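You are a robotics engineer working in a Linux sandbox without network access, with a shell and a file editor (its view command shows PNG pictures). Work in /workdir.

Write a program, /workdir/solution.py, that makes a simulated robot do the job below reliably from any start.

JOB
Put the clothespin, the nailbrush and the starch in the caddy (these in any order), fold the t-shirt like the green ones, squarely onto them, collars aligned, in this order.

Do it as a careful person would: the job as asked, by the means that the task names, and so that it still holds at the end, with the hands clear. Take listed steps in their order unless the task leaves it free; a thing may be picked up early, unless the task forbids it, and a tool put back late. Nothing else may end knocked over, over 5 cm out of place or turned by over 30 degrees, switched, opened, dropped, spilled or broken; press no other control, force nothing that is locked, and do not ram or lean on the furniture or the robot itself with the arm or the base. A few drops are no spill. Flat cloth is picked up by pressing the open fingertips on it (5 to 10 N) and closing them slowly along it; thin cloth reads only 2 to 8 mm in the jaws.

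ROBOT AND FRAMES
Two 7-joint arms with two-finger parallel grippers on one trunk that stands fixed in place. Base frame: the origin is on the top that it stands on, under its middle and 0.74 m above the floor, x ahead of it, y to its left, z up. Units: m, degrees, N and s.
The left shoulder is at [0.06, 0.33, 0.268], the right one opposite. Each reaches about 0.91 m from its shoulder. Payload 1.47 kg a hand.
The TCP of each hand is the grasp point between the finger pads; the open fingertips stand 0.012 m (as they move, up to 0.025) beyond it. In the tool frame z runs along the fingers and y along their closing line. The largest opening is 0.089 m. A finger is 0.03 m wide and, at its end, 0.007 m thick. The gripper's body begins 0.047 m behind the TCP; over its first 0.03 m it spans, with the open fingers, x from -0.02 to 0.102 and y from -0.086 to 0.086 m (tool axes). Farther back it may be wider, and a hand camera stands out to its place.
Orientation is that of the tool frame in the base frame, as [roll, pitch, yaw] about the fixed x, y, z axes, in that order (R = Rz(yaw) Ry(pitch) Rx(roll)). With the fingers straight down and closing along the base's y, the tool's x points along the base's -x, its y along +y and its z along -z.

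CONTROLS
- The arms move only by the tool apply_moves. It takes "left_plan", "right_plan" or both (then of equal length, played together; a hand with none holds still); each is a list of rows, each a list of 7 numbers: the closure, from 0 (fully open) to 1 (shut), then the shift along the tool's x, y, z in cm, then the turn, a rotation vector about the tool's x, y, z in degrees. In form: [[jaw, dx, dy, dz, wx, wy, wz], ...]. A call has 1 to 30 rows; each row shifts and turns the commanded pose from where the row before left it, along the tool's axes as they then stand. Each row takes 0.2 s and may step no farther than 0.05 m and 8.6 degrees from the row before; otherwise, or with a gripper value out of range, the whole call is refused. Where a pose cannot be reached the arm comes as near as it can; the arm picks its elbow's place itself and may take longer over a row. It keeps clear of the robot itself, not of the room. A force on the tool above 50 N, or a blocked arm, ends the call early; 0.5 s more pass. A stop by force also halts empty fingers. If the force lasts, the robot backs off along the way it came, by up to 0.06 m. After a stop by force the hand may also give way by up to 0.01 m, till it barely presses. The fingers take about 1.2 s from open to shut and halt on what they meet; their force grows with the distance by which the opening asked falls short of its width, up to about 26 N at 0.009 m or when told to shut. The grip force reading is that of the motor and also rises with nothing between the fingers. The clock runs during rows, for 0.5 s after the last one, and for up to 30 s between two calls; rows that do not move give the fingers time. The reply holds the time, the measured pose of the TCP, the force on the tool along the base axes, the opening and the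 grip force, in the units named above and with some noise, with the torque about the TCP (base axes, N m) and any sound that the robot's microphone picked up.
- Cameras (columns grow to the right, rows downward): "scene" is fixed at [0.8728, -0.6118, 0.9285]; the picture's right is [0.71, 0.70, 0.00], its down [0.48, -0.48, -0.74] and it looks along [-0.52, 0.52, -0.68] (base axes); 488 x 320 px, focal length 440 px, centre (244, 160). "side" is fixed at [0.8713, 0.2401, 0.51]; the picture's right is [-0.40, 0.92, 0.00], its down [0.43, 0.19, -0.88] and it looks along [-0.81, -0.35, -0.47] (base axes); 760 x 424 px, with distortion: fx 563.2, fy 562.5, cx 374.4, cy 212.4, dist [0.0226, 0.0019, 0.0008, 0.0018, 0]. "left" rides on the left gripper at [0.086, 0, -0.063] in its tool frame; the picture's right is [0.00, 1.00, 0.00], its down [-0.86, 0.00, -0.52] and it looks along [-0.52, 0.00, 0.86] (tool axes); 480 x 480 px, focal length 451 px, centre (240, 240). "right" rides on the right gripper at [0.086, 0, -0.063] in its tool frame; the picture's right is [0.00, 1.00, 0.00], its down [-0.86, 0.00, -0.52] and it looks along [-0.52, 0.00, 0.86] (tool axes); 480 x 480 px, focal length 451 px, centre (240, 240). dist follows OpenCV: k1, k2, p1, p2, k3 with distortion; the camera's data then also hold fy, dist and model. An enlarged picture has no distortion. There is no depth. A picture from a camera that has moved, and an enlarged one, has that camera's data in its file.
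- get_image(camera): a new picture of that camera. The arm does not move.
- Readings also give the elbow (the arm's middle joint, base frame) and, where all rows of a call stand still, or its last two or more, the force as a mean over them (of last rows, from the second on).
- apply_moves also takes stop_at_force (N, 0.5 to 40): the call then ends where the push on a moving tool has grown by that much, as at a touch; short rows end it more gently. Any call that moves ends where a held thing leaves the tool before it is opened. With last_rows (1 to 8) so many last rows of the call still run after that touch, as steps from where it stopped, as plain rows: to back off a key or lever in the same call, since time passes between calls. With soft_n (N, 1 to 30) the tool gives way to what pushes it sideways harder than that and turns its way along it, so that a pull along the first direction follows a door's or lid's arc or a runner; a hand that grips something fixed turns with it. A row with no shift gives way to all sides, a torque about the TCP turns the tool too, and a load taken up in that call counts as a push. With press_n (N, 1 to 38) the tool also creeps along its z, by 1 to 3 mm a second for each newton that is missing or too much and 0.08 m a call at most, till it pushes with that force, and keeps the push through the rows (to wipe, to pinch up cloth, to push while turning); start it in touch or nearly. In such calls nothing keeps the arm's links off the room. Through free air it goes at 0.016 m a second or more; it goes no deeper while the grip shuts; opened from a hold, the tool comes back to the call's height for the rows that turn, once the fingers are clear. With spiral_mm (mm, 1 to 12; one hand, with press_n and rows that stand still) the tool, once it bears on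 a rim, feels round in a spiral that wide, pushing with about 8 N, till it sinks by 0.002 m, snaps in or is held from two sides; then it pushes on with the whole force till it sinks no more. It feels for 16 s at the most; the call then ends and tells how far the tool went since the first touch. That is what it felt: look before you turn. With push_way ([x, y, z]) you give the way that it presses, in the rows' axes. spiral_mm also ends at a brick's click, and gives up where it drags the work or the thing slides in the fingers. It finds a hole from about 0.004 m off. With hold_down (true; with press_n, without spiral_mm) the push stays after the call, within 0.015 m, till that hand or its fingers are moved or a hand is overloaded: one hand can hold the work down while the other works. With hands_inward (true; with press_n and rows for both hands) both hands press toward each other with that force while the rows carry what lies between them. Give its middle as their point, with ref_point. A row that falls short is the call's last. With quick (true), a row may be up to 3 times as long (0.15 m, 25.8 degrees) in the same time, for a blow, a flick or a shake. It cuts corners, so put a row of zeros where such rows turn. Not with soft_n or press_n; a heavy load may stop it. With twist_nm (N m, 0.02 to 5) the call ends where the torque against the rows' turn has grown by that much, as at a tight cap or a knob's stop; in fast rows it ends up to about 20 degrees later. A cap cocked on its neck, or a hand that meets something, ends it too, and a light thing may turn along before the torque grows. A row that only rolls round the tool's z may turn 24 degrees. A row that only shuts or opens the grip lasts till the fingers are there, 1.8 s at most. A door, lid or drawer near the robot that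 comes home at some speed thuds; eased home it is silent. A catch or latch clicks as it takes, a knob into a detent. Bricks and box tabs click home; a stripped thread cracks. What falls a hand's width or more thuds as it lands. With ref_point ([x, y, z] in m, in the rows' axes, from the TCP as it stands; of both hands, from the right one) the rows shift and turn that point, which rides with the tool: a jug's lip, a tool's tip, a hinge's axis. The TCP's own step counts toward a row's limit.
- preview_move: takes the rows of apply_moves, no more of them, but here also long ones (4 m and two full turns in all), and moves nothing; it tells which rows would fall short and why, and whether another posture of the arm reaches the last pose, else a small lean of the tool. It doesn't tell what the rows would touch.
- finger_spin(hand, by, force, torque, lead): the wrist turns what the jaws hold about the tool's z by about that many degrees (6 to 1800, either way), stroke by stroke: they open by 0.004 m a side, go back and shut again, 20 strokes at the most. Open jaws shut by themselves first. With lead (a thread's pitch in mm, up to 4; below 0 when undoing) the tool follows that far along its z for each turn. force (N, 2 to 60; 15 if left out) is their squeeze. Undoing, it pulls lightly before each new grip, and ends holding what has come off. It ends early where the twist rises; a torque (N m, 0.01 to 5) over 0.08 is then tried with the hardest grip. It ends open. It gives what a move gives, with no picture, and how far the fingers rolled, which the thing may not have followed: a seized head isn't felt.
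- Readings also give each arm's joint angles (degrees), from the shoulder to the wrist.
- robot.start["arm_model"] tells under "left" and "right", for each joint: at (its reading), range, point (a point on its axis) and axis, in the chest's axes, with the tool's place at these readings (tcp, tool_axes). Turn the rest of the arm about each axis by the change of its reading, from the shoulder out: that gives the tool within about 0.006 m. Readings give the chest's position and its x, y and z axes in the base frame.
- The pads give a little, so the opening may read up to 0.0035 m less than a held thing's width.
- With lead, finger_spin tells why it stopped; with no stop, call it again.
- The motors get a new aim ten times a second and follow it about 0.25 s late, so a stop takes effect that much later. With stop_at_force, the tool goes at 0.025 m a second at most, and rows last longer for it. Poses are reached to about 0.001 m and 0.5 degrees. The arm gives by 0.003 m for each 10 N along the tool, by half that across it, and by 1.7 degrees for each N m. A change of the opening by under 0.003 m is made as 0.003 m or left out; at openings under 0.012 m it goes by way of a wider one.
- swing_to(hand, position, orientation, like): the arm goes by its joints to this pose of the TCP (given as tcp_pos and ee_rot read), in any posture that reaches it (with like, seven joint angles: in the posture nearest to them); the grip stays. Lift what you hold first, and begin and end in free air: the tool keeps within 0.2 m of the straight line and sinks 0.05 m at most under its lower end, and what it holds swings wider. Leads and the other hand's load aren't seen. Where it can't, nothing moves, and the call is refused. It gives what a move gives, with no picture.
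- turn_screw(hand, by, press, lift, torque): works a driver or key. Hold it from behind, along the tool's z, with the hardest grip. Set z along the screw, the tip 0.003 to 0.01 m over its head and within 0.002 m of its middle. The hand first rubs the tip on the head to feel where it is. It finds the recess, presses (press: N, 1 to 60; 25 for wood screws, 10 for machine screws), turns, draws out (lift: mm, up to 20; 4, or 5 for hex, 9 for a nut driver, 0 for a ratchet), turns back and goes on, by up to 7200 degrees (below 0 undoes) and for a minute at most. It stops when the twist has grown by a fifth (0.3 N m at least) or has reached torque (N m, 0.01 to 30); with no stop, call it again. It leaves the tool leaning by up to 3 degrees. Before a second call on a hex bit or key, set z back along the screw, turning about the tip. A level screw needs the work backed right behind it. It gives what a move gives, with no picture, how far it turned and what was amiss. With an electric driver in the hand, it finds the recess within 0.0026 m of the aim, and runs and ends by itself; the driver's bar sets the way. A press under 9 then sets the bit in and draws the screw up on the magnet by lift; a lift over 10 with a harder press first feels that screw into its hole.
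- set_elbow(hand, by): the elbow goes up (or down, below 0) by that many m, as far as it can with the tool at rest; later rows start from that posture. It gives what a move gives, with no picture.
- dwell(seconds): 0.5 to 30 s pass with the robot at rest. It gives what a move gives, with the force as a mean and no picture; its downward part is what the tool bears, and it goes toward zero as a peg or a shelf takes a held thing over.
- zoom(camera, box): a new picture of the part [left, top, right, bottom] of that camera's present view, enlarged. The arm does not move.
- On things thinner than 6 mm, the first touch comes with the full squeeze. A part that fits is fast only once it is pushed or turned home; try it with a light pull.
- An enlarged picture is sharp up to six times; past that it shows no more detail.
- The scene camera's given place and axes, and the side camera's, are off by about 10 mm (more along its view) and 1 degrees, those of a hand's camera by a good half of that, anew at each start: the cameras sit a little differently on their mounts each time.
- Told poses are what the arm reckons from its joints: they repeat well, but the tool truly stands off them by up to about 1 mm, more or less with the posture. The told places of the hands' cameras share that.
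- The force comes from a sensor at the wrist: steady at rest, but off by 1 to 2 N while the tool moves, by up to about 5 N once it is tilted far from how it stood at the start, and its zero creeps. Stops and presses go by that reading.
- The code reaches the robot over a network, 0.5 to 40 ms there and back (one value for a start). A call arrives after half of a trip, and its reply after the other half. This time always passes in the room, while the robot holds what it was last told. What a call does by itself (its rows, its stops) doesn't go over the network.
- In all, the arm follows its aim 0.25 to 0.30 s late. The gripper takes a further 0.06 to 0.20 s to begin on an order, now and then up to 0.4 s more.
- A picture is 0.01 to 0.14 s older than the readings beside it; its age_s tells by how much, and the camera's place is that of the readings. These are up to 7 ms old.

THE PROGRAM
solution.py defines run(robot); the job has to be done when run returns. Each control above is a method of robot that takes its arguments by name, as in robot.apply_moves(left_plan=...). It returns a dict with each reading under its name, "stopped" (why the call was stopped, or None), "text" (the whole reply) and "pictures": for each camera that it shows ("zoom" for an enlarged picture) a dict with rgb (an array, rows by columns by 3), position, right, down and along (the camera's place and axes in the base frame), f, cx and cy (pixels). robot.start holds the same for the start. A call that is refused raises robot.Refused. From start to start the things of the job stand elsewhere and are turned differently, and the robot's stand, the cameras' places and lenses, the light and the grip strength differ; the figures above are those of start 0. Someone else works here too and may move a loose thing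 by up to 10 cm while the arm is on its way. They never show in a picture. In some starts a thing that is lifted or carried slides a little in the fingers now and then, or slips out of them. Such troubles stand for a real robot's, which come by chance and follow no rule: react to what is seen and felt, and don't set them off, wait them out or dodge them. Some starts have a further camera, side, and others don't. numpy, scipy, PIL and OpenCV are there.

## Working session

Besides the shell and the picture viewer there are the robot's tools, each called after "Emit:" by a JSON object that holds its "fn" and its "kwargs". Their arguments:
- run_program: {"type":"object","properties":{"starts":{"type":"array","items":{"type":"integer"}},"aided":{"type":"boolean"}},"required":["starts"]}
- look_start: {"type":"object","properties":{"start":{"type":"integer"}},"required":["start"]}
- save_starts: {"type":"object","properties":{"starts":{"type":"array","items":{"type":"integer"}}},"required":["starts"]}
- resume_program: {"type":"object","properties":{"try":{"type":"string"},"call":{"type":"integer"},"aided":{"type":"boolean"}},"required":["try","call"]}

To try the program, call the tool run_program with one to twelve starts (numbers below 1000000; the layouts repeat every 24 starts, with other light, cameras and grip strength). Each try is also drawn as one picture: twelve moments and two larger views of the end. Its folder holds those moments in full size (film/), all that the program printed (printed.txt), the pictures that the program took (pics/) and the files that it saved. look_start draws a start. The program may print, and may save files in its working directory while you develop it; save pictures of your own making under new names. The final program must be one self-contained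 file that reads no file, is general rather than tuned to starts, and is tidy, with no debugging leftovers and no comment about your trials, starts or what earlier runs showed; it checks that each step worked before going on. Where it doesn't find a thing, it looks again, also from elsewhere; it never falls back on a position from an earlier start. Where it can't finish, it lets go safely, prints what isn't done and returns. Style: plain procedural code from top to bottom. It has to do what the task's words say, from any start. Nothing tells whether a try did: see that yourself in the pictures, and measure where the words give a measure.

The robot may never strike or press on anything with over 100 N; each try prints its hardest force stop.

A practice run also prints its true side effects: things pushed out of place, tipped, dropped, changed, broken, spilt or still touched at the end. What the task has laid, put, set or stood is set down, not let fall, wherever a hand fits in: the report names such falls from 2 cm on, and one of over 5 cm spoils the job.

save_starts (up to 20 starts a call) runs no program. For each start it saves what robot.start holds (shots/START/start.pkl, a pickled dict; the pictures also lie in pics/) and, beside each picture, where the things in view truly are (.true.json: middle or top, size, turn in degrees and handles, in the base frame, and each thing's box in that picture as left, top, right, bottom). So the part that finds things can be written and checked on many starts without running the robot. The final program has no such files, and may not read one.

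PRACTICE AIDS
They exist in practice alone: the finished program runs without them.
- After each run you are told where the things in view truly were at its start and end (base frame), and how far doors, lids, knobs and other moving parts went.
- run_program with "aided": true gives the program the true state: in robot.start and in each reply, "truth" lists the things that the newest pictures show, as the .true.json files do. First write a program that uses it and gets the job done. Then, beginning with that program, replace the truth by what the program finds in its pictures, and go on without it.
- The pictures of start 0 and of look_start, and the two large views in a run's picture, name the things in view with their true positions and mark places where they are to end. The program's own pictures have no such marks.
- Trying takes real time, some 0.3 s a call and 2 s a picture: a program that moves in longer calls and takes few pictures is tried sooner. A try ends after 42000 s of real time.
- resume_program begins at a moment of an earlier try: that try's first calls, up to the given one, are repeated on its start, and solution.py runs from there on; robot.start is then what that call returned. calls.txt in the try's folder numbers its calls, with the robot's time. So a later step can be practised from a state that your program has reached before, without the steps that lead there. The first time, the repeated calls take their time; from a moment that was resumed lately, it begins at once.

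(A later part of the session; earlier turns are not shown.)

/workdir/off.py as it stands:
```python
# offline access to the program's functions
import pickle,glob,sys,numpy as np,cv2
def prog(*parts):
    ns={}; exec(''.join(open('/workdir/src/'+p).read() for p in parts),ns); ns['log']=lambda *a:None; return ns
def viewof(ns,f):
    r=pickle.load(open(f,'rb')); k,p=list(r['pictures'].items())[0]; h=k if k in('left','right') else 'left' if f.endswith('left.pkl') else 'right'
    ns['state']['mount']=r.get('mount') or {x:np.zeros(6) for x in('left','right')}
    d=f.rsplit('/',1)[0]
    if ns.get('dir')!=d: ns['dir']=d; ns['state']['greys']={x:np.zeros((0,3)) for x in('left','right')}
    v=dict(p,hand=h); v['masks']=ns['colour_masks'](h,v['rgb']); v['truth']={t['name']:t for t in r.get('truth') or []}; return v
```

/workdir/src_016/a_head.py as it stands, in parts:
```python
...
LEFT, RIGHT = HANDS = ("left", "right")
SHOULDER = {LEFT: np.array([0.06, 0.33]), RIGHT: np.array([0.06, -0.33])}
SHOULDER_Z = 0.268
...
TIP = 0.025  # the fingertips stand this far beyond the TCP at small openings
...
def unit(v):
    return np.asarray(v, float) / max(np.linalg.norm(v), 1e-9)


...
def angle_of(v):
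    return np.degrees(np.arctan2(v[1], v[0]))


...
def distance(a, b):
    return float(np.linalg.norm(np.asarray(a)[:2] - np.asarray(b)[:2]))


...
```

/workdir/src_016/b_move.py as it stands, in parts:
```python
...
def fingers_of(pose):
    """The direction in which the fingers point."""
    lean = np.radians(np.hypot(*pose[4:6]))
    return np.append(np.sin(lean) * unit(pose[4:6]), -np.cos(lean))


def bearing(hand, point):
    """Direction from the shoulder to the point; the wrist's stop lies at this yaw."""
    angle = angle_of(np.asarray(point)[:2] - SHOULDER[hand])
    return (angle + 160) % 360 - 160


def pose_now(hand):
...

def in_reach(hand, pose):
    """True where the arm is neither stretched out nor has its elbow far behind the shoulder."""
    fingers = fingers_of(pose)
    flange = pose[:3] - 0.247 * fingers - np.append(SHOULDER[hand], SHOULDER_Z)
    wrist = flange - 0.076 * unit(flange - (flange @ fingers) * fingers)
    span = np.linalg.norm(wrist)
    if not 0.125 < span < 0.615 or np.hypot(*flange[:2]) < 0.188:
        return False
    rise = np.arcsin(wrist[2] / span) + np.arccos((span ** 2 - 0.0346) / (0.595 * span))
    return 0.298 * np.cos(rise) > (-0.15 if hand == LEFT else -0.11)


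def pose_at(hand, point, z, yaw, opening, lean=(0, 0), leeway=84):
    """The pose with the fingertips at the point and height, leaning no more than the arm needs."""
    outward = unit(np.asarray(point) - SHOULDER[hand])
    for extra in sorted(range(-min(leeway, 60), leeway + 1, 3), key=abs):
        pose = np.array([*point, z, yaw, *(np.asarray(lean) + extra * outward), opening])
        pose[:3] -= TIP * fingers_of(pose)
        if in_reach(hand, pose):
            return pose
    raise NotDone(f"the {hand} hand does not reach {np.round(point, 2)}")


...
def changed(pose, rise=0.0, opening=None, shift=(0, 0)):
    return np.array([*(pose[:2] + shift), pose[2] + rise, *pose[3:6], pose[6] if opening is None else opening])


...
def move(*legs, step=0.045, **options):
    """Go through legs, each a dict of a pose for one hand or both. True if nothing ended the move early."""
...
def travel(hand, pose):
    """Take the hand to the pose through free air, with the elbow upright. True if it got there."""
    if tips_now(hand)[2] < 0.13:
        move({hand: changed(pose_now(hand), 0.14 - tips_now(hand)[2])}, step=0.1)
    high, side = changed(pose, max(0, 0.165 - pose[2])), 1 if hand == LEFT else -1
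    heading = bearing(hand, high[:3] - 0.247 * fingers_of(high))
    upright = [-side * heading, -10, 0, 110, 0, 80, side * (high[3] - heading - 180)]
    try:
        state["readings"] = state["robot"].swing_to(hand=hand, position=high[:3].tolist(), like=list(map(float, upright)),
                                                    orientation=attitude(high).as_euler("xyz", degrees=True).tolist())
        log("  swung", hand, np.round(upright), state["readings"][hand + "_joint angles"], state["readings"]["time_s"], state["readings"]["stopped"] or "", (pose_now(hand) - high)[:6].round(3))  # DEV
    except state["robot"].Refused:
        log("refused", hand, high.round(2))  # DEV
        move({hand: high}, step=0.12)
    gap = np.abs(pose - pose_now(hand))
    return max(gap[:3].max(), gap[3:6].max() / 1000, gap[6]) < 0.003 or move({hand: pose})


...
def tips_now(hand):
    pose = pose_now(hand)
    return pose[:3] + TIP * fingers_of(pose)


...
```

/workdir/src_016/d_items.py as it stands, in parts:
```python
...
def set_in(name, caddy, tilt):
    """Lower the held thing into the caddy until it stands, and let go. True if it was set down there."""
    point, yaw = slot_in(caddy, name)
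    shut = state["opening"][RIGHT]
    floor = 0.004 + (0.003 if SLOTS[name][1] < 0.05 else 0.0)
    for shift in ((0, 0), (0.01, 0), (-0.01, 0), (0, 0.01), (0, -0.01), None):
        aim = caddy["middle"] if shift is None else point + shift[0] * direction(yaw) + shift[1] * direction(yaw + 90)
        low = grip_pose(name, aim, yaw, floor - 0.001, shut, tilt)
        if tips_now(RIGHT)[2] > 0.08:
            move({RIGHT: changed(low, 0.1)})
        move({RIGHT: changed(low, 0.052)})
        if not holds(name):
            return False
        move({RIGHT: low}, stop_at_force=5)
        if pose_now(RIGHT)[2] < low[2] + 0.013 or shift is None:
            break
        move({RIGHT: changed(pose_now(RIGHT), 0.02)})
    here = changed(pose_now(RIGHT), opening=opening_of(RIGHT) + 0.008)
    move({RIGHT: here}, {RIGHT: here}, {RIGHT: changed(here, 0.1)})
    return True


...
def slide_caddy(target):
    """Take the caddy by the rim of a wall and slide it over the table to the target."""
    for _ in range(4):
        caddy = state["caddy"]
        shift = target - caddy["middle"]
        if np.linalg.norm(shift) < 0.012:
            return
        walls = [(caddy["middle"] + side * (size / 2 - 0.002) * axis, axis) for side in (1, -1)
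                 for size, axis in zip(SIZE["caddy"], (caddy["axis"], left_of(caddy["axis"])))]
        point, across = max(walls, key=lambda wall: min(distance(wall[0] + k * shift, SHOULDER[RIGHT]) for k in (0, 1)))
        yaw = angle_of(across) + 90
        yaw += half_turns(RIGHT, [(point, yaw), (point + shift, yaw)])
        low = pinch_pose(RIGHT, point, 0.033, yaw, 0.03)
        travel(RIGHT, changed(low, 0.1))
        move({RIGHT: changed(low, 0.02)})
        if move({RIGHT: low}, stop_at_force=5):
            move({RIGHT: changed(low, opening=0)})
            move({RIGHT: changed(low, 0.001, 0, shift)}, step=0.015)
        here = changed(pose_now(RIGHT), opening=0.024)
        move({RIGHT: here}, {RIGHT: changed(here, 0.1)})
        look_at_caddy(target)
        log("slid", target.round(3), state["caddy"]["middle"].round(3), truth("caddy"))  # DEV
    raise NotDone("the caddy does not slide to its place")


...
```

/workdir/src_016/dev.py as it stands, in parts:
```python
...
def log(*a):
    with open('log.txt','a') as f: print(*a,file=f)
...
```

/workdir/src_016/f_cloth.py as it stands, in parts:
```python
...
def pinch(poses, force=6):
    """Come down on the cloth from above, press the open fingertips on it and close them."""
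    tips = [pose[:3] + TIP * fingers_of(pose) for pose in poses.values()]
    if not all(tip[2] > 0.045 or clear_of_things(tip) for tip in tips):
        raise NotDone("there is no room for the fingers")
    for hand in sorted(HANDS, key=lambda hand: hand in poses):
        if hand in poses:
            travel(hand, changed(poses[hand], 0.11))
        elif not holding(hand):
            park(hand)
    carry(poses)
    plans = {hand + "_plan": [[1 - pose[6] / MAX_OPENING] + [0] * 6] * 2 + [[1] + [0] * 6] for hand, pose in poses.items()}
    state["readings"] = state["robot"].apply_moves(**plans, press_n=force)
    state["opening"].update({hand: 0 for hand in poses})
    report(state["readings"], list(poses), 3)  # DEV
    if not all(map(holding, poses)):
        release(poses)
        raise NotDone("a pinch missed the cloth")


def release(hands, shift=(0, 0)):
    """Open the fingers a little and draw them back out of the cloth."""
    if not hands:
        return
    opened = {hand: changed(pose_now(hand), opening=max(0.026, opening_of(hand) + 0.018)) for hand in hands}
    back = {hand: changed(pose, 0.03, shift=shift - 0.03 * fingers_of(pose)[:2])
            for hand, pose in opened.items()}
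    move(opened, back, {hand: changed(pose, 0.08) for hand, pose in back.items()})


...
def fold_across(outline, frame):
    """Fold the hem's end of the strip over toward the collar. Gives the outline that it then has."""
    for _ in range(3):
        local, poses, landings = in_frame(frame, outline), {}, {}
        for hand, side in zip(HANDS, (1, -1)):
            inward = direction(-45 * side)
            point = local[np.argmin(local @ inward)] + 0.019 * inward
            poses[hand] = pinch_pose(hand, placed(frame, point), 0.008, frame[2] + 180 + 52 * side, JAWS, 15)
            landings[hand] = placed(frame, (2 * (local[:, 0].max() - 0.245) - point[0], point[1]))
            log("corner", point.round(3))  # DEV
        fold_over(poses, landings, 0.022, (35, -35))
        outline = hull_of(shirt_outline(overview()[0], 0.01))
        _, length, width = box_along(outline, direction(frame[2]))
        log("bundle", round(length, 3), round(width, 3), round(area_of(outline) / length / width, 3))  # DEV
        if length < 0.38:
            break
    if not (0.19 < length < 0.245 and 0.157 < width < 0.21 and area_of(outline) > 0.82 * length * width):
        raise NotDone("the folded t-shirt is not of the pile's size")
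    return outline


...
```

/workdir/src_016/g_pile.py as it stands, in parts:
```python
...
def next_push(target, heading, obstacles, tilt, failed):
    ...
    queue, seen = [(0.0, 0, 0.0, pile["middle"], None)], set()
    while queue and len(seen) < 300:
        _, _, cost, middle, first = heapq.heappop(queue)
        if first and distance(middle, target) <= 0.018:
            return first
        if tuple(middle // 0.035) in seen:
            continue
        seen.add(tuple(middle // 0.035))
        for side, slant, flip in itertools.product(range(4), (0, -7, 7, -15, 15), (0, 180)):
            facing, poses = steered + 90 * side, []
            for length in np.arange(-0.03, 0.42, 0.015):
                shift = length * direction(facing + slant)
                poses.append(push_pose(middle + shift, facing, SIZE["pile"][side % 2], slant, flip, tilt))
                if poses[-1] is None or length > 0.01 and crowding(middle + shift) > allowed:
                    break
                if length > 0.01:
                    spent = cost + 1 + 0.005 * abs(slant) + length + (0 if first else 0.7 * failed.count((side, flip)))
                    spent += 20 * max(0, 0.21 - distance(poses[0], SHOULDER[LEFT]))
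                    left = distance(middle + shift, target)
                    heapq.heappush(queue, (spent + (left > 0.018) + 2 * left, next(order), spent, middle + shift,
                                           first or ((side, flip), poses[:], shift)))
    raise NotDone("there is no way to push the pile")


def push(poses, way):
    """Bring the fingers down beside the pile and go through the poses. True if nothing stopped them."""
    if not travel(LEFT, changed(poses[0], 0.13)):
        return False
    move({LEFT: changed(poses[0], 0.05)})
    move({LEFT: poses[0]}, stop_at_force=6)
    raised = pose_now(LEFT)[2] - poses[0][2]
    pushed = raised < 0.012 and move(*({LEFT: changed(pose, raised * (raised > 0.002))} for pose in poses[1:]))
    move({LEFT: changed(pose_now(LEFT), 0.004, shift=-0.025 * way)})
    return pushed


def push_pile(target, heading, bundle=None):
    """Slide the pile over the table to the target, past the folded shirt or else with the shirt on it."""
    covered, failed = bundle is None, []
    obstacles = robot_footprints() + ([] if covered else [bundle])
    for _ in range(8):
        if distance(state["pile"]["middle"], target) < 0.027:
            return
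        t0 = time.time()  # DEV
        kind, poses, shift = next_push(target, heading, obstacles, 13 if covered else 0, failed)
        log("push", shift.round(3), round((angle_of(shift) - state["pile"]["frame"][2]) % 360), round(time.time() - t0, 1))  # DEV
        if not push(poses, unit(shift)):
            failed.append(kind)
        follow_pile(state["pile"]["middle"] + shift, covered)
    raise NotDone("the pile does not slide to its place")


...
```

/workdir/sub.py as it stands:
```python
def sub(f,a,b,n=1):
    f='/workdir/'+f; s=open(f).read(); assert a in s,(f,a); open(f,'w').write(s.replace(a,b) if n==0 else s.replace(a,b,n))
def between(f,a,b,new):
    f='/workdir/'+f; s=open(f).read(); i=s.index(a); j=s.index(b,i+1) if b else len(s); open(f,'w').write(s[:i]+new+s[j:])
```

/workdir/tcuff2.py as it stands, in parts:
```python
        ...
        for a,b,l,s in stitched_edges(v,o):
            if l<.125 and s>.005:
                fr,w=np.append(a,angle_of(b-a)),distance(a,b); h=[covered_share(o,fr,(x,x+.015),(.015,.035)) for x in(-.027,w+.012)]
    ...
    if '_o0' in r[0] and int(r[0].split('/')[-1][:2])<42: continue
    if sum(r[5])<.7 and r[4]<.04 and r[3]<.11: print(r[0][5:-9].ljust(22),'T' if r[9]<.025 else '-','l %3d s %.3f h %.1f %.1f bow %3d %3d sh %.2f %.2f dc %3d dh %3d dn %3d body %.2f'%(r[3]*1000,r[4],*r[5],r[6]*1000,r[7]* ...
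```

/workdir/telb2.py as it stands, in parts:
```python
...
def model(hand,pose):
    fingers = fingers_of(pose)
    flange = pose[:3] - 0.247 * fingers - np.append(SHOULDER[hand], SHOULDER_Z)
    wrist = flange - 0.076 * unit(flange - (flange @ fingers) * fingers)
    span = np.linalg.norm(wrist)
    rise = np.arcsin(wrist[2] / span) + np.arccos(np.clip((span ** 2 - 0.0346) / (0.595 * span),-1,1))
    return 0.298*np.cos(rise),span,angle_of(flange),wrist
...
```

```bash
cd /workdir; sed -i "s/l<.125 and s>.005/l<.125/; s/r\[4\]<.04 and r\[3\]<.11/(r[4]<.005 or r[9]>.025) and r[3]<.11/" tcuff2.py; python3 tcuff2.py
```

```text
1850
009_start441/31_o1     T l  81 s -0.069 h 0.0 0.4 bow  -4   0 sh 0.28 0.43 dc   0 dh 267 dn 111 body 1.00
009_start441/31_o1     T l 101 s -0.087 h 0.0 0.3 bow -12   0 sh 0.28 0.38 dc  19 dh 267 dn 102 body 1.00
009_start441/34_o2     T l 104 s 0.000 h 0.0 0.0 bow  -7   0 sh 0.33 0.31 dc   4 dh 253 dn 239 body 1.00
009_start441/34_o2     T l  87 s -0.006 h 0.1 0.0 bow  -1   0 sh 0.39 0.31 dc  19 dh 253 dn 244 body 1.00
009_start549/28_o1     T l  94 s -0.029 h 0.0 0.1 bow  -1   0 sh 0.29 0.31 dc  12 dh 130 dn 262 body 1.00
009_start575/28_o1     - l  71 s 0.065 h 0.0 0.1 bow  -2   0 sh 0.31 0.33 dc  25 dh 189 dn 223 body 1.00
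012_start101/50_o2     T l  88 s -0.054 h 0.0 0.0 bow  -6   0 sh 0.32 0.24 dc  11 dh 239 dn 247 body 1.00
012_start101/52_o3     T l  90 s -0.005 h 0.0 0.4 bow  -3   0 sh 0.32 0.32 dc  11 dh  28 dn 252 body 1.00
012_start204/28_o1     - l  74 s 0.026 h 0.1 0.0 bow  -3   2 sh 0.32 0.28 dc  29 dh 276 dn  89 body 0.99
012_start312/28_o1     - l  71 s -0.025 h 0.0 0.5 bow  -4   0 sh 0.24 0.40 dc  32 dh  58 dn  83 body 1.00
012_start50/31_o2      T l  94 s -0.025 h 0.0 0.4 bow  -2   0 sh 0.32 0.33 dc   9 dh 218 dn 172 body 1.00
013_start28/32_o1      T l  88 s -0.054 h 0.0 0.0 bow  -8   0 sh 0.32 0.35 dc   9 dh 323 dn 108 body 1.00
013_start28/32_o1      T l  73 s -0.031 h 0.0 0.2 bow  -4   0 sh 0.39 0.35 dc   4 dh 335 dn 107 body 1.00
013_start56/30_o1      T l  78 s -0.000 h 0.0 0.5 bow  -4   3 sh 0.35 0.27 dc  10 dh 202 dn 245 body 1.00
013_start82/30_o1      T l  72 s -0.012 h 0.0 0.7 bow   0   2 sh 0.32 0.37 dc   5 dh 332 dn 116 body 1.00
013_start82/30_o1      T l  86 s -0.008 h 0.0 0.6 bow  -7   0 sh 0.32 0.41 dc   5 dh 332 dn 109 body 1.00
014_start581/51_o0     - l  98 s 0.005 h 0.6 0.0 bow -11   0 sh 0.46 0.42 dc  75 dh 132 dn  76 body 0.99
014_start581/64_o2     T l  82 s -0.054 h 0.0 0.3 bow  -2   0 sh 0.30 0.35 dc  11 dh  97 dn 251 body 1.00
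014_start599/28_o1     T l  80 s -0.021 h 0.0 0.2 bow  -5   0 sh 0.34 0.36 dc  12 dh 312 dn 127 body 1.00
014_start609/48_o1     - l 101 s -0.020 h 0.0 0.3 bow -12   0 sh 0.36 0.60 dc 185 dh  16 dn 277 body 1.00
014_start609/48_o1     - l  98 s -0.041 h 0.4 0.0 bow  -9   1 sh 0.39 0.29 dc 100 dh 228 dn  72 body 0.93
014_start609/48_o1     - l 107 s -0.081 h 0.3 0.0 bow -10   0 sh 0.39 0.28 dc 100 dh 228 dn  68 body 0.89
014_start609/55_o6     T l  89 s -0.040 h 0.1 0.0 bow  -2   0 sh 0.31 0.33 dc   8 dh  84 dn 235 body 1.00
014_start668/30_o3     T l 100 s 0.003 h 0.0 0.0 bow  -3   2 sh 0.32 0.33 dc   6 dh 246 dn 239 body 1.00
016_start697/28_o1     - l  90 s -0.038 h 0.2 0.0 bow  -6   0 sh 0.31 0.33 dc 282 dh   4 dn 376 body 1.00
016_start707/29_o1     T l  81 s -0.038 h 0.0 0.1 bow  -4   1 sh 0.32 0.34 dc   9 dh 317 dn 121 body 1.00
016_start709/30_o1     - l  98 s -0.012 h 0.0 0.2 bow  -1   1 sh 0.29 0.34 dc 330 dh  10 dn 414 body 1.00
016_start709/32_o3     - l 105 s 0.013 h 0.0 0.2 bow  -3   4 sh 0.31 0.36 dc  27 dh 228 dn 233 body 1.00
016_start714/30_o2     T l 101 s -0.056 h 0.0 0.1 bow  -6   0 sh 0.33 0.33 dc   4 dh 239 dn 236 body 1.00
016_start714/30_o2     T l  89 s -0.061 h 0.0 0.1 bow  -1   0 sh 0.33 0.33 dc  15 dh 239 dn 241 body 1.00
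016_start719/28_o1     - l  82 s -0.034 h 0.5 0.0 bow  -3   0 sh 0.38 0.32 dc 212 dh   3 dn 195 body 1.00
016_start719/33_o4     - l 109 s -0.025 h 0.0 0.5 bow  -2   0 sh 0.31 0.41 dc 118 dh   6 dn 284 body 1.00
```

```bash
cd /workdir; cat > telb4.py <<'E'
from telb2 import *
for d in sorted(glob.glob('runs/01[2346]_*')):
    out=[]
    for l in open(d+'/log.txt'):
        t=re.match(r'\s+\[(dock|home|undo)\] rows (\d+)',l)
        if t:
          for h,p,o,e in re.findall(r' ([l]) \[(.*?)\] \[(.*?)\] F.*? e(-?\d\.\d+)',l):
            pose=np.array([*map(float,p.split(',')),*map(float,o.split(',')),0]); z=pose[2]; pose[:3]-=TIP*fingers_of(pose)
            m,s,b,w=model(LEFT,pose)
            if s<.17 and z<.06: print(d[5:8],int(d.split('start')[1])%24,t.group(1),p,'|',o,'| e',e,'m %.2f span %.3f b %.0f'%(m,s,b))
E
python3 telb4.py
```

```text
012 9 dock 0.177, 0.453, 0.055 | 335, -6, -7 | e 0.04 m -0.16 span 0.154 b 47
012 9 dock 0.177, 0.454, 0.004 | 334, -6, -6 | e 0.03 m -0.09 span 0.136 b 46
012 9 dock 0.292, 0.356, -0.002 | 335, 0, 0 | e 0.02 m -0.03 span 0.157 b 6
012 9 dock 0.273, 0.372, 0.002 | 335, 0, 0 | e -0.01 m -0.06 span 0.141 b 11
012 12 dock 0.073, 0.553, 0.049 | 358, 0, 0 | e -0.12 m -0.13 span 0.157 b 87
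012 12 dock 0.072, 0.556, -0.002 | 358, 0, 0 | e -0.09 m -0.04 span 0.150 b 87
012 12 home 0.224, 0.381, 0.059 | 90, -9, 15 | e -0.10 m -0.17 span 0.146 b -5
012 12 home 0.226, 0.381, 0.008 | 90, -9, 16 | e -0.03 m -0.09 span 0.135 b -6
012 12 home 0.226, 0.441, 0.007 | 90, -7, 13 | e -0.06 m -0.08 span 0.129 b 14
012 12 home 0.226, 0.416, 0.01 | 90, -7, 13 | e -0.07 m -0.10 span 0.125 b 7
012 1 dock 0.166, 0.465, 0.055 | 357, -6, -7 | e 0.05 m -0.16 span 0.156 b 51
012 1 dock 0.166, 0.465, 0.005 | 357, -5, -7 | e 0.05 m -0.09 span 0.138 b 52
012 1 dock 0.224, 0.461, -0.001 | 356, 0, -1 | e -0.01 m -0.07 span 0.137 b 40
012 1 dock 0.2, 0.463, 0.001 | 357, 0, 0 | e -0.11 m -0.10 span 0.117 b 44
012 0 dock 0.017, 0.56, 0.048 | 358, 0, 0 | e 0.20 m -0.11 span 0.166 b 101
012 0 dock 0.016, 0.56, -0.002 | 358, 0, 0 | e 0.13 m -0.03 span 0.158 b 101
012 0 dock 0.246, 0.487, -0.002 | 358, 0, 0 | e 0.03 m -0.02 span 0.167 b 40
012 0 dock 0.222, 0.495, 0.002 | 358, 0, 0 | e 0.01 m -0.05 span 0.155 b 46
012 3 dock 0.264, 0.408, 0.048 | 285, 0, 0 | e -0.03 m -0.14 span 0.152 b 21
012 3 dock 0.264, 0.408, -0.002 | 285, 0, 0 | e 0.03 m -0.05 span 0.142 b 21
012 3 dock 0.277, 0.35, -0.002 | 285, 0, 0 | e 0.01 m -0.06 span 0.142 b 5
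012 3 dock 0.271, 0.374, 0.002 | 285, 0, 0 | e 0.01 m -0.07 span 0.140 b 12
012 3 dock 0.151, 0.193, 0.055 | 11, -5, 8 | e -0.12 m -0.17 span 0.150 b -57
012 3 dock 0.151, 0.193, 0.005 | 11, -5, 7 | e -0.04 m -0.10 span 0.131 b -56
012 3 dock 0.248, 0.225, -0.002 | 11, -1, 1 | e -0.00 m -0.05 span 0.146 b -30
012 3 dock 0.225, 0.217, 0.002 | 11, 0, 1 | e 0.07 m -0.09 span 0.127 b -36
013 18 dock 0.138, 0.532, 0.048 | 346, 0, 0 | e 0.10 m -0.14 span 0.150 b 69
013 18 dock 0.138, 0.533, -0.002 | 346, 0, 0 | e 0.09 m -0.06 span 0.141 b 69
013 4 dock 0.039, 0.54, 0.048 | 355, 0, 0 | e 0.16 m -0.15 span 0.145 b 96
013 4 dock 0.038, 0.54, -0.002 | 355, 0, 0 | e 0.11 m -0.06 span 0.135 b 96
013 4 dock 0.203, 0.525, -0.003 | 355, 0, 0 | e 0.09 m -0.02 span 0.166 b 54
013 4 dock 0.179, 0.527, 0.001 | 355, 0, 0 | e 0.08 m -0.04 span 0.154 b 59
013 23 dock 0.113, 0.514, 0.05 | 358, -1, -3 | e 0.10 m -0.16 span 0.143 b 74
013 23 dock 0.114, 0.514, -0.0 | 358, -1, -3 | e 0.08 m -0.08 span 0.131 b 73
013 23 dock 0.131, 0.514, 0.0 | 358, -1, -3 | e 0.08 m -0.08 span 0.137 b 69
013 23 dock 0.105, 0.515, 0.005 | 358, -1, -3 | e -0.03 m -0.10 span 0.130 b 76
013 23 dock 0.117, 0.515, 0.05 | 358, -1, -3 | e 0.10 m -0.16 span 0.145 b 73
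013 23 dock 0.116, 0.515, 0.0 | 358, -1, -3 | e 0.08 m -0.08 span 0.133 b 73
013 23 dock 0.134, 0.513, 0.0 | 358, -1, -3 | e 0.08 m -0.07 span 0.137 b 68
013 23 dock 0.11, 0.514, 0.004 | 358, -1, -2 | e -0.03 m -0.10 span 0.126 b 74
013 23 dock 0.117, 0.514, 0.05 | 358, -1, -3 | e 0.10 m -0.16 span 0.144 b 73
013 23 dock 0.117, 0.515, 0.001 | 358, -1, -3 | e 0.08 m -0.08 span 0.133 b 73
013 23 dock 0.132, 0.513, 0.0 | 358, -1, -3 | e 0.08 m -0.08 span 0.136 b 69
013 23 dock 0.108, 0.513, 0.004 | 358, -1, -3 | e -0.02 m -0.10 span 0.129 b 75
013 23 dock 0.117, 0.514, 0.051 | 358, -1, -3 | e 0.10 m -0.16 span 0.144 b 73
013 23 dock 0.117, 0.513, -0.001 | 358, -1, -3 | e 0.08 m -0.08 span 0.131 b 73
013 23 dock 0.134, 0.514, 0.0 | 358, -1, -2 | e 0.07 m -0.08 span 0.133 b 68
013 23 dock 0.109, 0.515, 0.004 | 358, -1, -2 | e -0.02 m -0.10 span 0.126 b 75
013 23 dock 0.116, 0.514, 0.051 | 358, -1, -3 | e 0.10 m -0.16 span 0.144 b 73
013 23 dock 0.116, 0.514, 0.0 | 358, -1, -3 | e 0.08 m -0.08 span 0.132 b 73
013 23 dock 0.139, 0.514, 0.0 | 358, 0, -1 | e 0.07 m -0.08 span 0.129 b 67
013 23 dock 0.136, 0.513, -0.0 | 358, 0, -1 | e 0.07 m -0.09 span 0.127 b 68
013 23 dock 0.12, 0.513, 0.051 | 358, -1, -3 | e 0.10 m -0.16 span 0.144 b 72
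013 23 dock 0.12, 0.513, -0.0 | 358, -1, -3 | e 0.08 m -0.08 span 0.132 b 72
013 23 dock 0.135, 0.513, -0.0 | 358, -1, -2 | e 0.08 m -0.08 span 0.133 b 67
013 23 dock 0.11, 0.512, 0.003 | 358, -1, -2 | e -0.03 m -0.10 span 0.124 b 74
013 23 dock 0.12, 0.513, 0.051 | 358, -1, -3 | e 0.10 m -0.16 span 0.144 b 72
013 23 dock 0.119, 0.512, -0.0 | 358, -1, -3 | e 0.08 m -0.08 span 0.131 b 72
013 23 dock 0.144, 0.512, -0.001 | 358, 0, -1 | e 0.07 m -0.08 span 0.129 b 66
013 23 dock 0.144, 0.512, -0.001 | 358, 0, -1 | e 0.07 m -0.08 span 0.129 b 66
014 5 dock 0.048, 0.539, 0.003 | 373, 0, -6 | e 0.13 m -0.05 span 0.163 b 93
014 5 dock 0.123, 0.543, -0.002 | 374, -1, -1 | e 0.10 m -0.04 span 0.152 b 73
014 5 dock 0.099, 0.537, 0.003 | 374, 0, -1 | e 0.09 m -0.07 span 0.140 b 80
014 5 dock 0.212, 0.241, 0.052 | 7, -6, 3 | e -0.06 m -0.17 span 0.147 b -30
014 5 dock 0.213, 0.24, 0.001 | 7, -5, 3 | e 0.01 m -0.09 span 0.130 b -31
014 5 dock 0.268, 0.27, -0.0 | 7, -2, 1 | e 0.02 m -0.05 span 0.151 b -17
014 5 dock 0.245, 0.261, 0.003 | 7, -2, 1 | e -0.00 m -0.09 span 0.132 b -21
014 23 dock 0.114, 0.54, 0.05 | 358, -1, -3 | e 0.16 m -0.12 span 0.166 b 75
014 23 dock 0.114, 0.542, 0.0 | 358, -1, -3 | e 0.11 m -0.05 span 0.158 b 75
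014 23 dock 0.204, 0.52, -0.002 | 358, 0, 0 | e 0.09 m -0.03 span 0.162 b 53
014 23 dock 0.179, 0.524, 0.002 | 358, 0, 0 | e 0.08 m -0.05 span 0.152 b 58
014 9 dock 0.182, 0.468, 0.053 | 335, -4, -4 | e 0.03 m -0.16 span 0.149 b 48
014 9 dock 0.181, 0.468, 0.002 | 335, -4, -4 | e 0.04 m -0.09 span 0.135 b 48
014 9 dock 0.278, 0.369, -0.001 | 334, -1, 0 | e 0.02 m -0.05 span 0.150 b 10
014 9 dock 0.259, 0.385, 0.003 | 334, -1, 0 | e -0.00 m -0.08 span 0.135 b 15
014 0 dock 0.014, 0.533, 0.003 | 358, 2, -6 | e -0.08 m -0.05 span 0.163 b 103
014 0 dock 0.193, 0.512, -0.003 | 358, 0, 0 | e -0.03 m -0.04 span 0.149 b 54
014 0 dock 0.169, 0.513, 0.002 | 358, 0, 0 | e -0.06 m -0.07 span 0.137 b 59
014 11 dock 0.154, 0.525, 0.049 | 340, -1, -3 | e 0.13 m -0.12 span 0.166 b 65
014 11 dock 0.154, 0.529, 0.001 | 340, -1, -2 | e 0.10 m -0.05 span 0.155 b 65
014 11 dock 0.275, 0.434, -0.003 | 340, 0, 0 | e 0.06 m -0.03 span 0.163 b 26
014 11 dock 0.255, 0.448, 0.001 | 340, 0, 0 | e 0.05 m -0.05 span 0.152 b 31
016 0 dock 0.012, 0.538, 0.051 | 363, 1, -4 | e -0.09 m -0.12 span 0.168 b 103
016 0 dock 0.013, 0.537, 0.001 | 363, 1, -5 | e -0.08 m -0.05 span 0.161 b 103
016 0 dock 0.192, 0.511, -0.002 | 363, 0, 0 | e -0.03 m -0.05 span 0.148 b 54
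016 0 dock 0.167, 0.513, 0.002 | 362, 0, 0 | e -0.06 m -0.07 span 0.136 b 60
016 1 dock 0.172, 0.511, 0.052 | 350, -2, -4 | e 0.07 m -0.12 span 0.170 b 59
016 1 dock 0.172, 0.512, 0.001 | 351, -2, -3 | e 0.08 m -0.05 span 0.155 b 58
016 1 dock 0.243, 0.481, -0.002 | 351, 0, 0 | e 0.07 m -0.03 span 0.161 b 40
016 1 dock 0.218, 0.489, 0.002 | 351, 0, 0 | e 0.06 m -0.05 span 0.148 b 45
016 3 dock 0.267, 0.409, 0.05 | 285, -2, -1 | e -0.01 m -0.12 span 0.166 b 21
016 3 dock 0.266, 0.409, -0.001 | 285, -1, -1 | e 0.04 m -0.05 span 0.151 b 22
016 3 dock 0.282, 0.337, -0.002 | 285, -1, 0 | e 0.01 m -0.05 span 0.151 b 2
016 3 dock 0.276, 0.361, 0.001 | 285, -1, 0 | e 0.01 m -0.06 span 0.147 b 8
016 3 dock 0.166, 0.14, 0.051 | 15, -2, 2 | e -0.11 m -0.13 span 0.165 b -60
016 3 dock 0.166, 0.14, -0.001 | 15, -2, 2 | e -0.02 m -0.05 span 0.155 b -60
016 3 dock 0.256, 0.199, -0.002 | 15, 0, 0 | e 0.01 m -0.03 span 0.160 b -34
016 3 dock 0.233, 0.186, 0.002 | 15, 0, 0 | e -0.01 m -0.05 span 0.149 b -40
016 8 home 0.124, 0.532, 0.052 | 379, 10, -2 | e 0.15 m -0.15 span 0.146 b 85
016 8 home 0.125, 0.533, 0.003 | 378, 10, -2 | e 0.10 m -0.07 span 0.137 b 85
016 8 home 0.166, 0.545, -0.001 | 378, 12, 4 | e -0.03 m -0.04 span 0.127 b 76
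016 8 home 0.145, 0.535, 0.003 | 378, 13, 4 | e -0.11 m -0.08 span 0.112 b 83
016 8 home 0.126, 0.523, 0.013 | 378, 7, 2 | e -0.15 m -0.13 span 0.111 b 80
016 11 dock 0.155, 0.525, 0.05 | 341, -2, -3 | e 0.13 m -0.12 span 0.168 b 63
016 11 dock 0.156, 0.526, 0.001 | 341, -1, -3 | e 0.09 m -0.05 span 0.157 b 64
016 11 dock 0.278, 0.433, -0.002 | 341, 0, 0 | e 0.06 m -0.03 span 0.165 b 25
016 11 dock 0.257, 0.447, 0.001 | 341, 0, 0 | e 0.05 m -0.05 span 0.153 b 31
016 12 dock 0.072, 0.552, 0.048 | 360, 0, -1 | e -0.12 m -0.13 span 0.160 b 87
016 12 dock 0.073, 0.554, -0.001 | 361, 0, -1 | e -0.09 m -0.04 span 0.153 b 87
016 12 dock 0.163, 0.55, -0.001 | 360, 0, 0 | e -0.05 m -0.03 span 0.167 b 65
016 12 dock 0.138, 0.549, 0.002 | 360, 0, 0 | e -0.08 m -0.04 span 0.157 b 70
016 12 home 0.269, 0.386, 0.052 | 90, -4, 12 | e -0.07 m -0.12 span 0.161 b -0
016 12 home 0.269, 0.387, 0.0 | 90, -3, 12 | e 0.00 m -0.05 span 0.147 b 0
016 12 home 0.254, 0.429, 0.0 | 90, -2, 12 | e -0.03 m -0.06 span 0.132 b 12
016 12 home 0.262, 0.404, 0.004 | 90, -2, 12 | e -0.03 m -0.07 span 0.136 b 5
016 18 dock 0.141, 0.544, 0.048 | 341, 0, 0 | e 0.12 m -0.12 span 0.161 b 69
016 18 dock 0.141, 0.546, -0.002 | 341, 0, 0 | e 0.10 m -0.04 span 0.155 b 69
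016 18 home 0.271, 0.376, 0.001 | 71, 1, 12 | e -0.01 m -0.06 span 0.131 b -3
016 18 home 0.266, 0.352, 0.005 | 70, 2, 12 | e -0.02 m -0.09 span 0.124 b -10
```

```bash
cd /workdir; cat sub.py; cat > e17.py <<'E'
from sub import *
between('src/b_move.py','def in_reach(hand, pose):','def pose_at(','''def arm_at(hand, pose):
    """The flange's place from the shoulder, the span from shoulder to wrist, and how far out the elbow stands."""
    fingers = fingers_of(pose)
    flange = pose[:3] - 0.247 * fingers - np.append(SHOULDER[hand], SHOULDER_Z)
    wrist = flange - 0.076 * unit(flange - (flange @ fingers) * fingers)
    span = np.linalg.norm(wrist)
    rise = np.arcsin(wrist[2] / span) + np.arccos(np.clip((span ** 2 - 0.0346) / (0.595 * span), -1, 1))
    return flange, span, 0.298 * np.cos(rise)


def in_reach(hand, pose):
    """True where the arm is neither stretched out nor has its elbow far behind the shoulder."""
    flange, span, elbow = arm_at(hand, pose)
    return 0.125 < span < 0.615 and np.hypot(*flange[:2]) > 0.188 and elbow > (-0.15 if hand == LEFT else -0.11)


def hover(hand, pose, rise):
    """The pose with the fingertips raised, leaning so that the elbow keeps off a wall behind the robot."""
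    for lean in range(0, 40, 3):
        raised = np.array([*pose[:4], pose[4] - lean, *pose[5:]])
        raised[:3] += TIP * (fingers_of(pose) - fingers_of(raised)) + (0, 0, rise)
        flange, _, elbow = arm_at(hand, raised)
        if elbow > -0.115 or not 12 < pose[3] - bearing(hand, SHOULDER[hand] + flange[:2]) < 348:
            break
    return raised


''')
sub('src/b_move.py','move({hand: changed(pose_now(hand), 0.14 - tips_now(hand)[2])}, step=0.1)','move({hand: hover(hand, pose_now(hand), 0.14 - tips_now(hand)[2])}, step=0.1)')
sub('src/b_move.py','high, side = changed(pose, max(0, 0.165 - pose[2])), 1','high, side = hover(hand, pose, max(0, 0.165 - pose[2])), 1')
sub('src/f_cloth.py','travel(hand, changed(poses[hand], 0.11))','travel(hand, hover(hand, poses[hand], 0.11))')
sub('src/f_cloth.py','{hand: changed(pose, 0.08) for hand, pose in back.items()}','{hand: hover(hand, pose, 0.08) for hand, pose in back.items()}')
sub('src/g_pile.py','travel(LEFT, changed(poses[0], 0.13))','travel(LEFT, hover(LEFT, poses[0], 0.13))')
sub('src/g_pile.py','move({LEFT: changed(poses[0], 0.05)})','move({LEFT: hover(LEFT, poses[0], 0.05)})')
sub('src/d_items.py','move({RIGHT: changed(low, 0.1)})','move({RIGHT: hover(RIGHT, low, 0.1)})')
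sub('src/d_items.py','{RIGHT: here}, {RIGHT: here}, {RIGHT: changed(here, 0.1)})','{RIGHT: here}, {RIGHT: here}, {RIGHT: changed(here, 0.045)}, {RIGHT: hover(RIGHT, here, 0.1)})')
sub('src/d_items.py','travel(RIGHT, changed(low, 0.1))','travel(RIGHT, hover(RIGHT, low, 0.1))')
sub('src/d_items.py','move({RIGHT: here}, {RIGHT: changed(here, 0.1)})','move({RIGHT: here}, {RIGHT: changed(here, 0.02)}, {RIGHT: hover(RIGHT, here, 0.1)})')
sub('src/g_pile.py','''        for side, slant, flip in itertools.product(range(4), (0, -7, 7, -15, 15), (0, 180)):
            facing, poses = steered + 90 * side, []
''','''        straight = np.clip((angle_of(target - middle) - steered + 45) % 90 - 45, -15, 15)
        for side, slant, flip in itertools.product(range(4), (0, -7, 7, -15, 15, straight), (0, 180)):
            facing, poses, span = steered + 90 * side, [], 1.0
''')
sub('src/g_pile.py','''                if length > 0.01:
''','''                span = min(span, arm_at(LEFT, poses[-1])[1])
                if length > 0.01:
''')
sub('src/g_pile.py','spent += 20 * max(0, 0.21 - distance(poses[0], SHOULDER[LEFT]))','spent += 20 * max(0, 0.21 - distance(poses[0], SHOULDER[LEFT])) + 60 * max(0, 0.145 - span)')
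sub('src/g_pile.py','target) < 0.027:','target) < 0.03:')
sub('src/f_cloth.py','max() - 0.245)','max() - 0.243)')
E
python3 e17.py; grep -n "0.1)" src/d_items.py; cat tpush.py | head -50
```

```text
def sub(f,a,b,n=1):
    f='/workdir/'+f; s=open(f).read(); assert a in s,(f,a); open(f,'w').write(s.replace(a,b) if n==0 else s.replace(a,b,n))
def between(f,a,b,new):
    f='/workdir/'+f; s=open(f).read(); i=s.index(a); j=s.index(b,i+1) if b else len(s); open(f,'w').write(s[:i]+new+s[j:])
77:    move({RIGHT: changed(pose_now(RIGHT), 0.1)})
90:            move({RIGHT: hover(RIGHT, low, 0.1)})
99:    move({RIGHT: here}, {RIGHT: here}, {RIGHT: changed(here, 0.045)}, {RIGHT: hover(RIGHT, here, 0.1)})
146:        travel(RIGHT, hover(RIGHT, low, 0.1))
152:        move({RIGHT: here}, {RIGHT: changed(here, 0.02)}, {RIGHT: hover(RIGHT, here, 0.1)})
179:    spots = {LEFT: np.array([max(heap[0], 0.33), max(heap[1], 0.1)]), RIGHT: np.array([0.38, min(heap[1] - 0.3, -0.2)])}
# plans of all pushes for the 24 pile homes
import time,sys
from off import *
ns=prog('a_head.py','b_move.py','c_see.py','e_shapes.py','g_pile.py'); globals().update(ns)
H={0:(.167,.512,185),1:(.32,.457,172),2:(.205,.625,162),3:(.297,.272,203),4:(.193,.526,171),5:(.2,.55,197),6:(.25,.63,178),7:(.35,.49,178),8:(.282,.616,200),9:(.296,.349,150),10:(.33,.55,200),11:(.323,.623,148),12:(.24,.53,178),13:(.291,.604,196),14:(.2,.58,166),15:(.42,.524,186),16:(.3,.6,211),17:(.228,.537,156),18:(.288,.494,162),19:(-.108,.431,236),20:(.381,.601,156),21:(.336,.432,197),22:(.256,.52,202),23:(.268,.507,183)}
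PL=pickle.load(open('places.pkl','rb'))
def setp(m,a): state['pile']=dict(middle=np.array(m),axis=direction(a),frame=np.append(m-0.109*direction(a),a))
for n in map(int,sys.argv[1:]) if sys.argv[1:] else H:
    P=PL.get(n,PL[2]); state['table']=np.array(P['table'],float); w=P['frame']; h=np.array(H[n]); setp(h[:2],h[2]); out=[]
    bundle=footprint(dict(middle=placed(w,(0.31,0)),axis=direction(w[2])),'pile')
    for tgt,hd,ob,tilt in((np.array([0.385,w[1]+0.095+0.07+(footprint(state['pile'],'pile')-h[:2])[:,1].max()]),180,[bundle],0),(h[:2],h[2],[],18)):
        for _ in range(6):
            if distance(state['pile']['middle'],tgt)<.027: break
            try: k,poses,sh=next_push(tgt,hd,robot_footprints()+ob,tilt,[])
            except NotDone as e: out.append('NOWAY'); break
            r=min(distance(p[:3]-0.247*fingers_of(p),SHOULDER[LEFT]) for p in poses); out.append(f"{sh.round(2)} r{r:.3f} lean{max(np.hypot(*p[4:6]) for p in poses):.0f}"); setp(state['pile']['middle']+sh,state['pile']['frame'][2])
        out.append('||')
    print(n,*out,flush=True)
```

```bash
cd /workdir; python3 - <<'E'
from sub import *
sub('src/d_items.py','    move({RIGHT: changed(pose_now(RIGHT), 0.1)})\n','    move({RIGHT: hover(RIGHT, pose_now(RIGHT), 0.1)})\n')
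sub('tpush.py',"h[2],[],18)","h[2],[],13)")
sub('tpush.py',"<.027","<.03")
sub('tpush.py',"r{r:.3f} lean","s{min(arm_at(LEFT,p)[1] for p in poses):.3f} hov{poses[0][4]-hover(LEFT,poses[0],.14)[4]:.0f}/{arm_at(LEFT,hover(LEFT,poses[0],.14))[2]:.2f} l")
E
time python3 tpush.py
```

```text
0 [ 0.15 -0.01] s0.149 hov39/-0.12 l6 [ 0.05 -0.23] s0.214 hov0/-0.00 l0 || [-0.07  0.21] s0.204 hov0/0.05 l13 [-0.13  0.03] s0.265 hov0/0.08 l13 ||
1 [ 0.04 -0.22] s0.204 hov0/-0.04 l0 [0.01 0.03] s0.259 hov0/-0.03 l0 || [-0.02  0.18] s0.222 hov0/0.02 l13 [-0.03  0.01] s0.382 hov0/0.11 l13 ||
2 [ 0.17 -0.09] s0.252 hov0/-0.02 l0 [ 0.   -0.22] s0.254 hov0/0.07 l0 || [0.02 0.18] s0.229 hov0/-0.03 l13 [-0.18  0.13] s0.292 hov0/0.12 l13 ||
3 [ 0.01 -0.03] s0.152 hov15/-0.10 l2 [0.06 0.04] s0.150 hov18/-0.11 l5 || [-0.06 -0.01] s0.358 hov0/0.12 l13 ||
4 [ 0.16 -0.06] s0.154 hov27/-0.11 l0 [ 0.03 -0.18] s0.233 hov0/-0.01 l0 || [0.03 0.13] s0.245 hov0/-0.02 l13 [-0.2  0.1] s0.268 hov0/0.14 l13 ||
5 [0.06 0.01] s0.150 hov33/-0.11 l6 [ 0.12 -0.26] s0.199 hov0/-0.00 l0 || [-0.14  0.25] s0.176 hov0/0.06 l13 [-0.03 -0.01] s0.339 hov0/0.07 l13 ||
6 [ 0.04 -0.  ] s0.231 hov0/-0.09 l0 [ 0.08 -0.35] s0.220 hov0/0.09 l0 || [-0.06  0.32] s0.209 hov0/0.03 l13 [-0.06  0.01] s0.382 hov0/0.12 l13 ||
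7 [ 0.03 -0.21] s0.236 hov0/0.01 l0 || [-0.03  0.21] s0.228 hov0/0.03 l13 ||
8 [ 0.1  -0.31] s0.224 hov0/0.06 l0 || [-0.1   0.31] s0.224 hov0/0.05 l13 ||
9 [ 0.09 -0.08] s0.137 hov21/-0.11 l6 || [-0.09  0.08] s0.322 hov0/0.13 l13 ||
10 [ 0.05 -0.25] s0.234 hov0/0.04 l0 || [-0.05  0.25] s0.240 hov0/0.04 l13 ||
11 [-0.04 -0.19] s0.248 hov0/0.12 l0 [ 0.11 -0.1 ] s0.149 hov21/-0.10 l0 || [0.08 0.12] s0.196 hov6/-0.10 l13 [-0.15  0.17] s0.356 hov0/0.16 l13 ||
12 [ 0.09 -0.  ] s0.150 hov27/-0.11 l4 [ 0.05 -0.26] s0.228 hov0/0.02 l0 || [-0.05  0.24] s0.220 hov0/0.05 l13 [-0.1   0.02] s0.321 hov0/0.11 l13 ||
13 [ 0.09 -0.3 ] s0.225 hov0/0.06 l0 || [-0.09  0.3 ] s0.222 hov0/0.04 l13 ||
14 [ 0.16 -0.08] s0.210 hov0/-0.08 l0 [ 0.02 -0.21] s0.245 hov0/0.04 l0 || [0.04 0.14] s0.243 hov0/-0.04 l13 [-0.22  0.13] s0.277 hov0/0.15 l13 ||
15 [-0.03 -0.24] s0.271 hov0/0.11 l0 || [0.03 0.24] s0.265 hov0/0.00 l13 ||
16 [ 0.09 -0.3 ] s0.229 hov0/0.06 l0 || [-0.09  0.3 ] s0.243 hov0/0.06 l13 ||
17 [ 0.16 -0.11] s0.190 hov0/-0.10 l0 [-0.01 -0.09] s0.274 hov0/0.02 l0 || [0.03 0.05] s0.209 hov0/-0.11 l13 [-0.17  0.14] s0.266 hov0/0.12 l13 ||
18 [ 0.1  -0.03] s0.150 hov24/-0.10 l2 [-0.02 -0.16] s0.258 hov0/0.05 l0 || [0.03 0.12] s0.224 hov0/-0.05 l13 [-0.11  0.05] s0.332 hov0/0.13 l13 ||
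19 [0.15 0.17] s0.150 hov39/-0.27 l6 [ 0.28 -0.29] s0.145 hov0/-0.01 l6 [ 0.05 -0.06] s0.151 hov15/-0.10 l6 || NOWAY ||
20 [-0.03 -0.33] s0.231 hov0/0.13 l0 [0.02 0.02] s0.197 hov6/-0.11 l0 || [0.05 0.27] s0.219 hov0/-0.05 l13 [-0.04  0.02] s0.436 hov0/0.15 l13 ||
21 [ 0.04 -0.14] s0.217 hov0/-0.06 l0 || [-0.04  0.14] s0.252 hov0/0.05 l13 ||
22 [ 0.12 -0.22] s0.188 hov0/-0.05 l0 || [-0.12  0.22] s0.197 hov0/0.07 l13 ||
23 [ 0.06 -0.01] s0.150 hov24/-0.11 l3 [ 0.05 -0.23] s0.222 hov0/-0.00 l0 || [-0.07  0.23] s0.211 hov0/0.05 l13 [-0.04 -0.  ] s0.357 hov0/0.10 l13 ||
real	2m59.138s
user	2m45.889s
sys	0m0.284s
```

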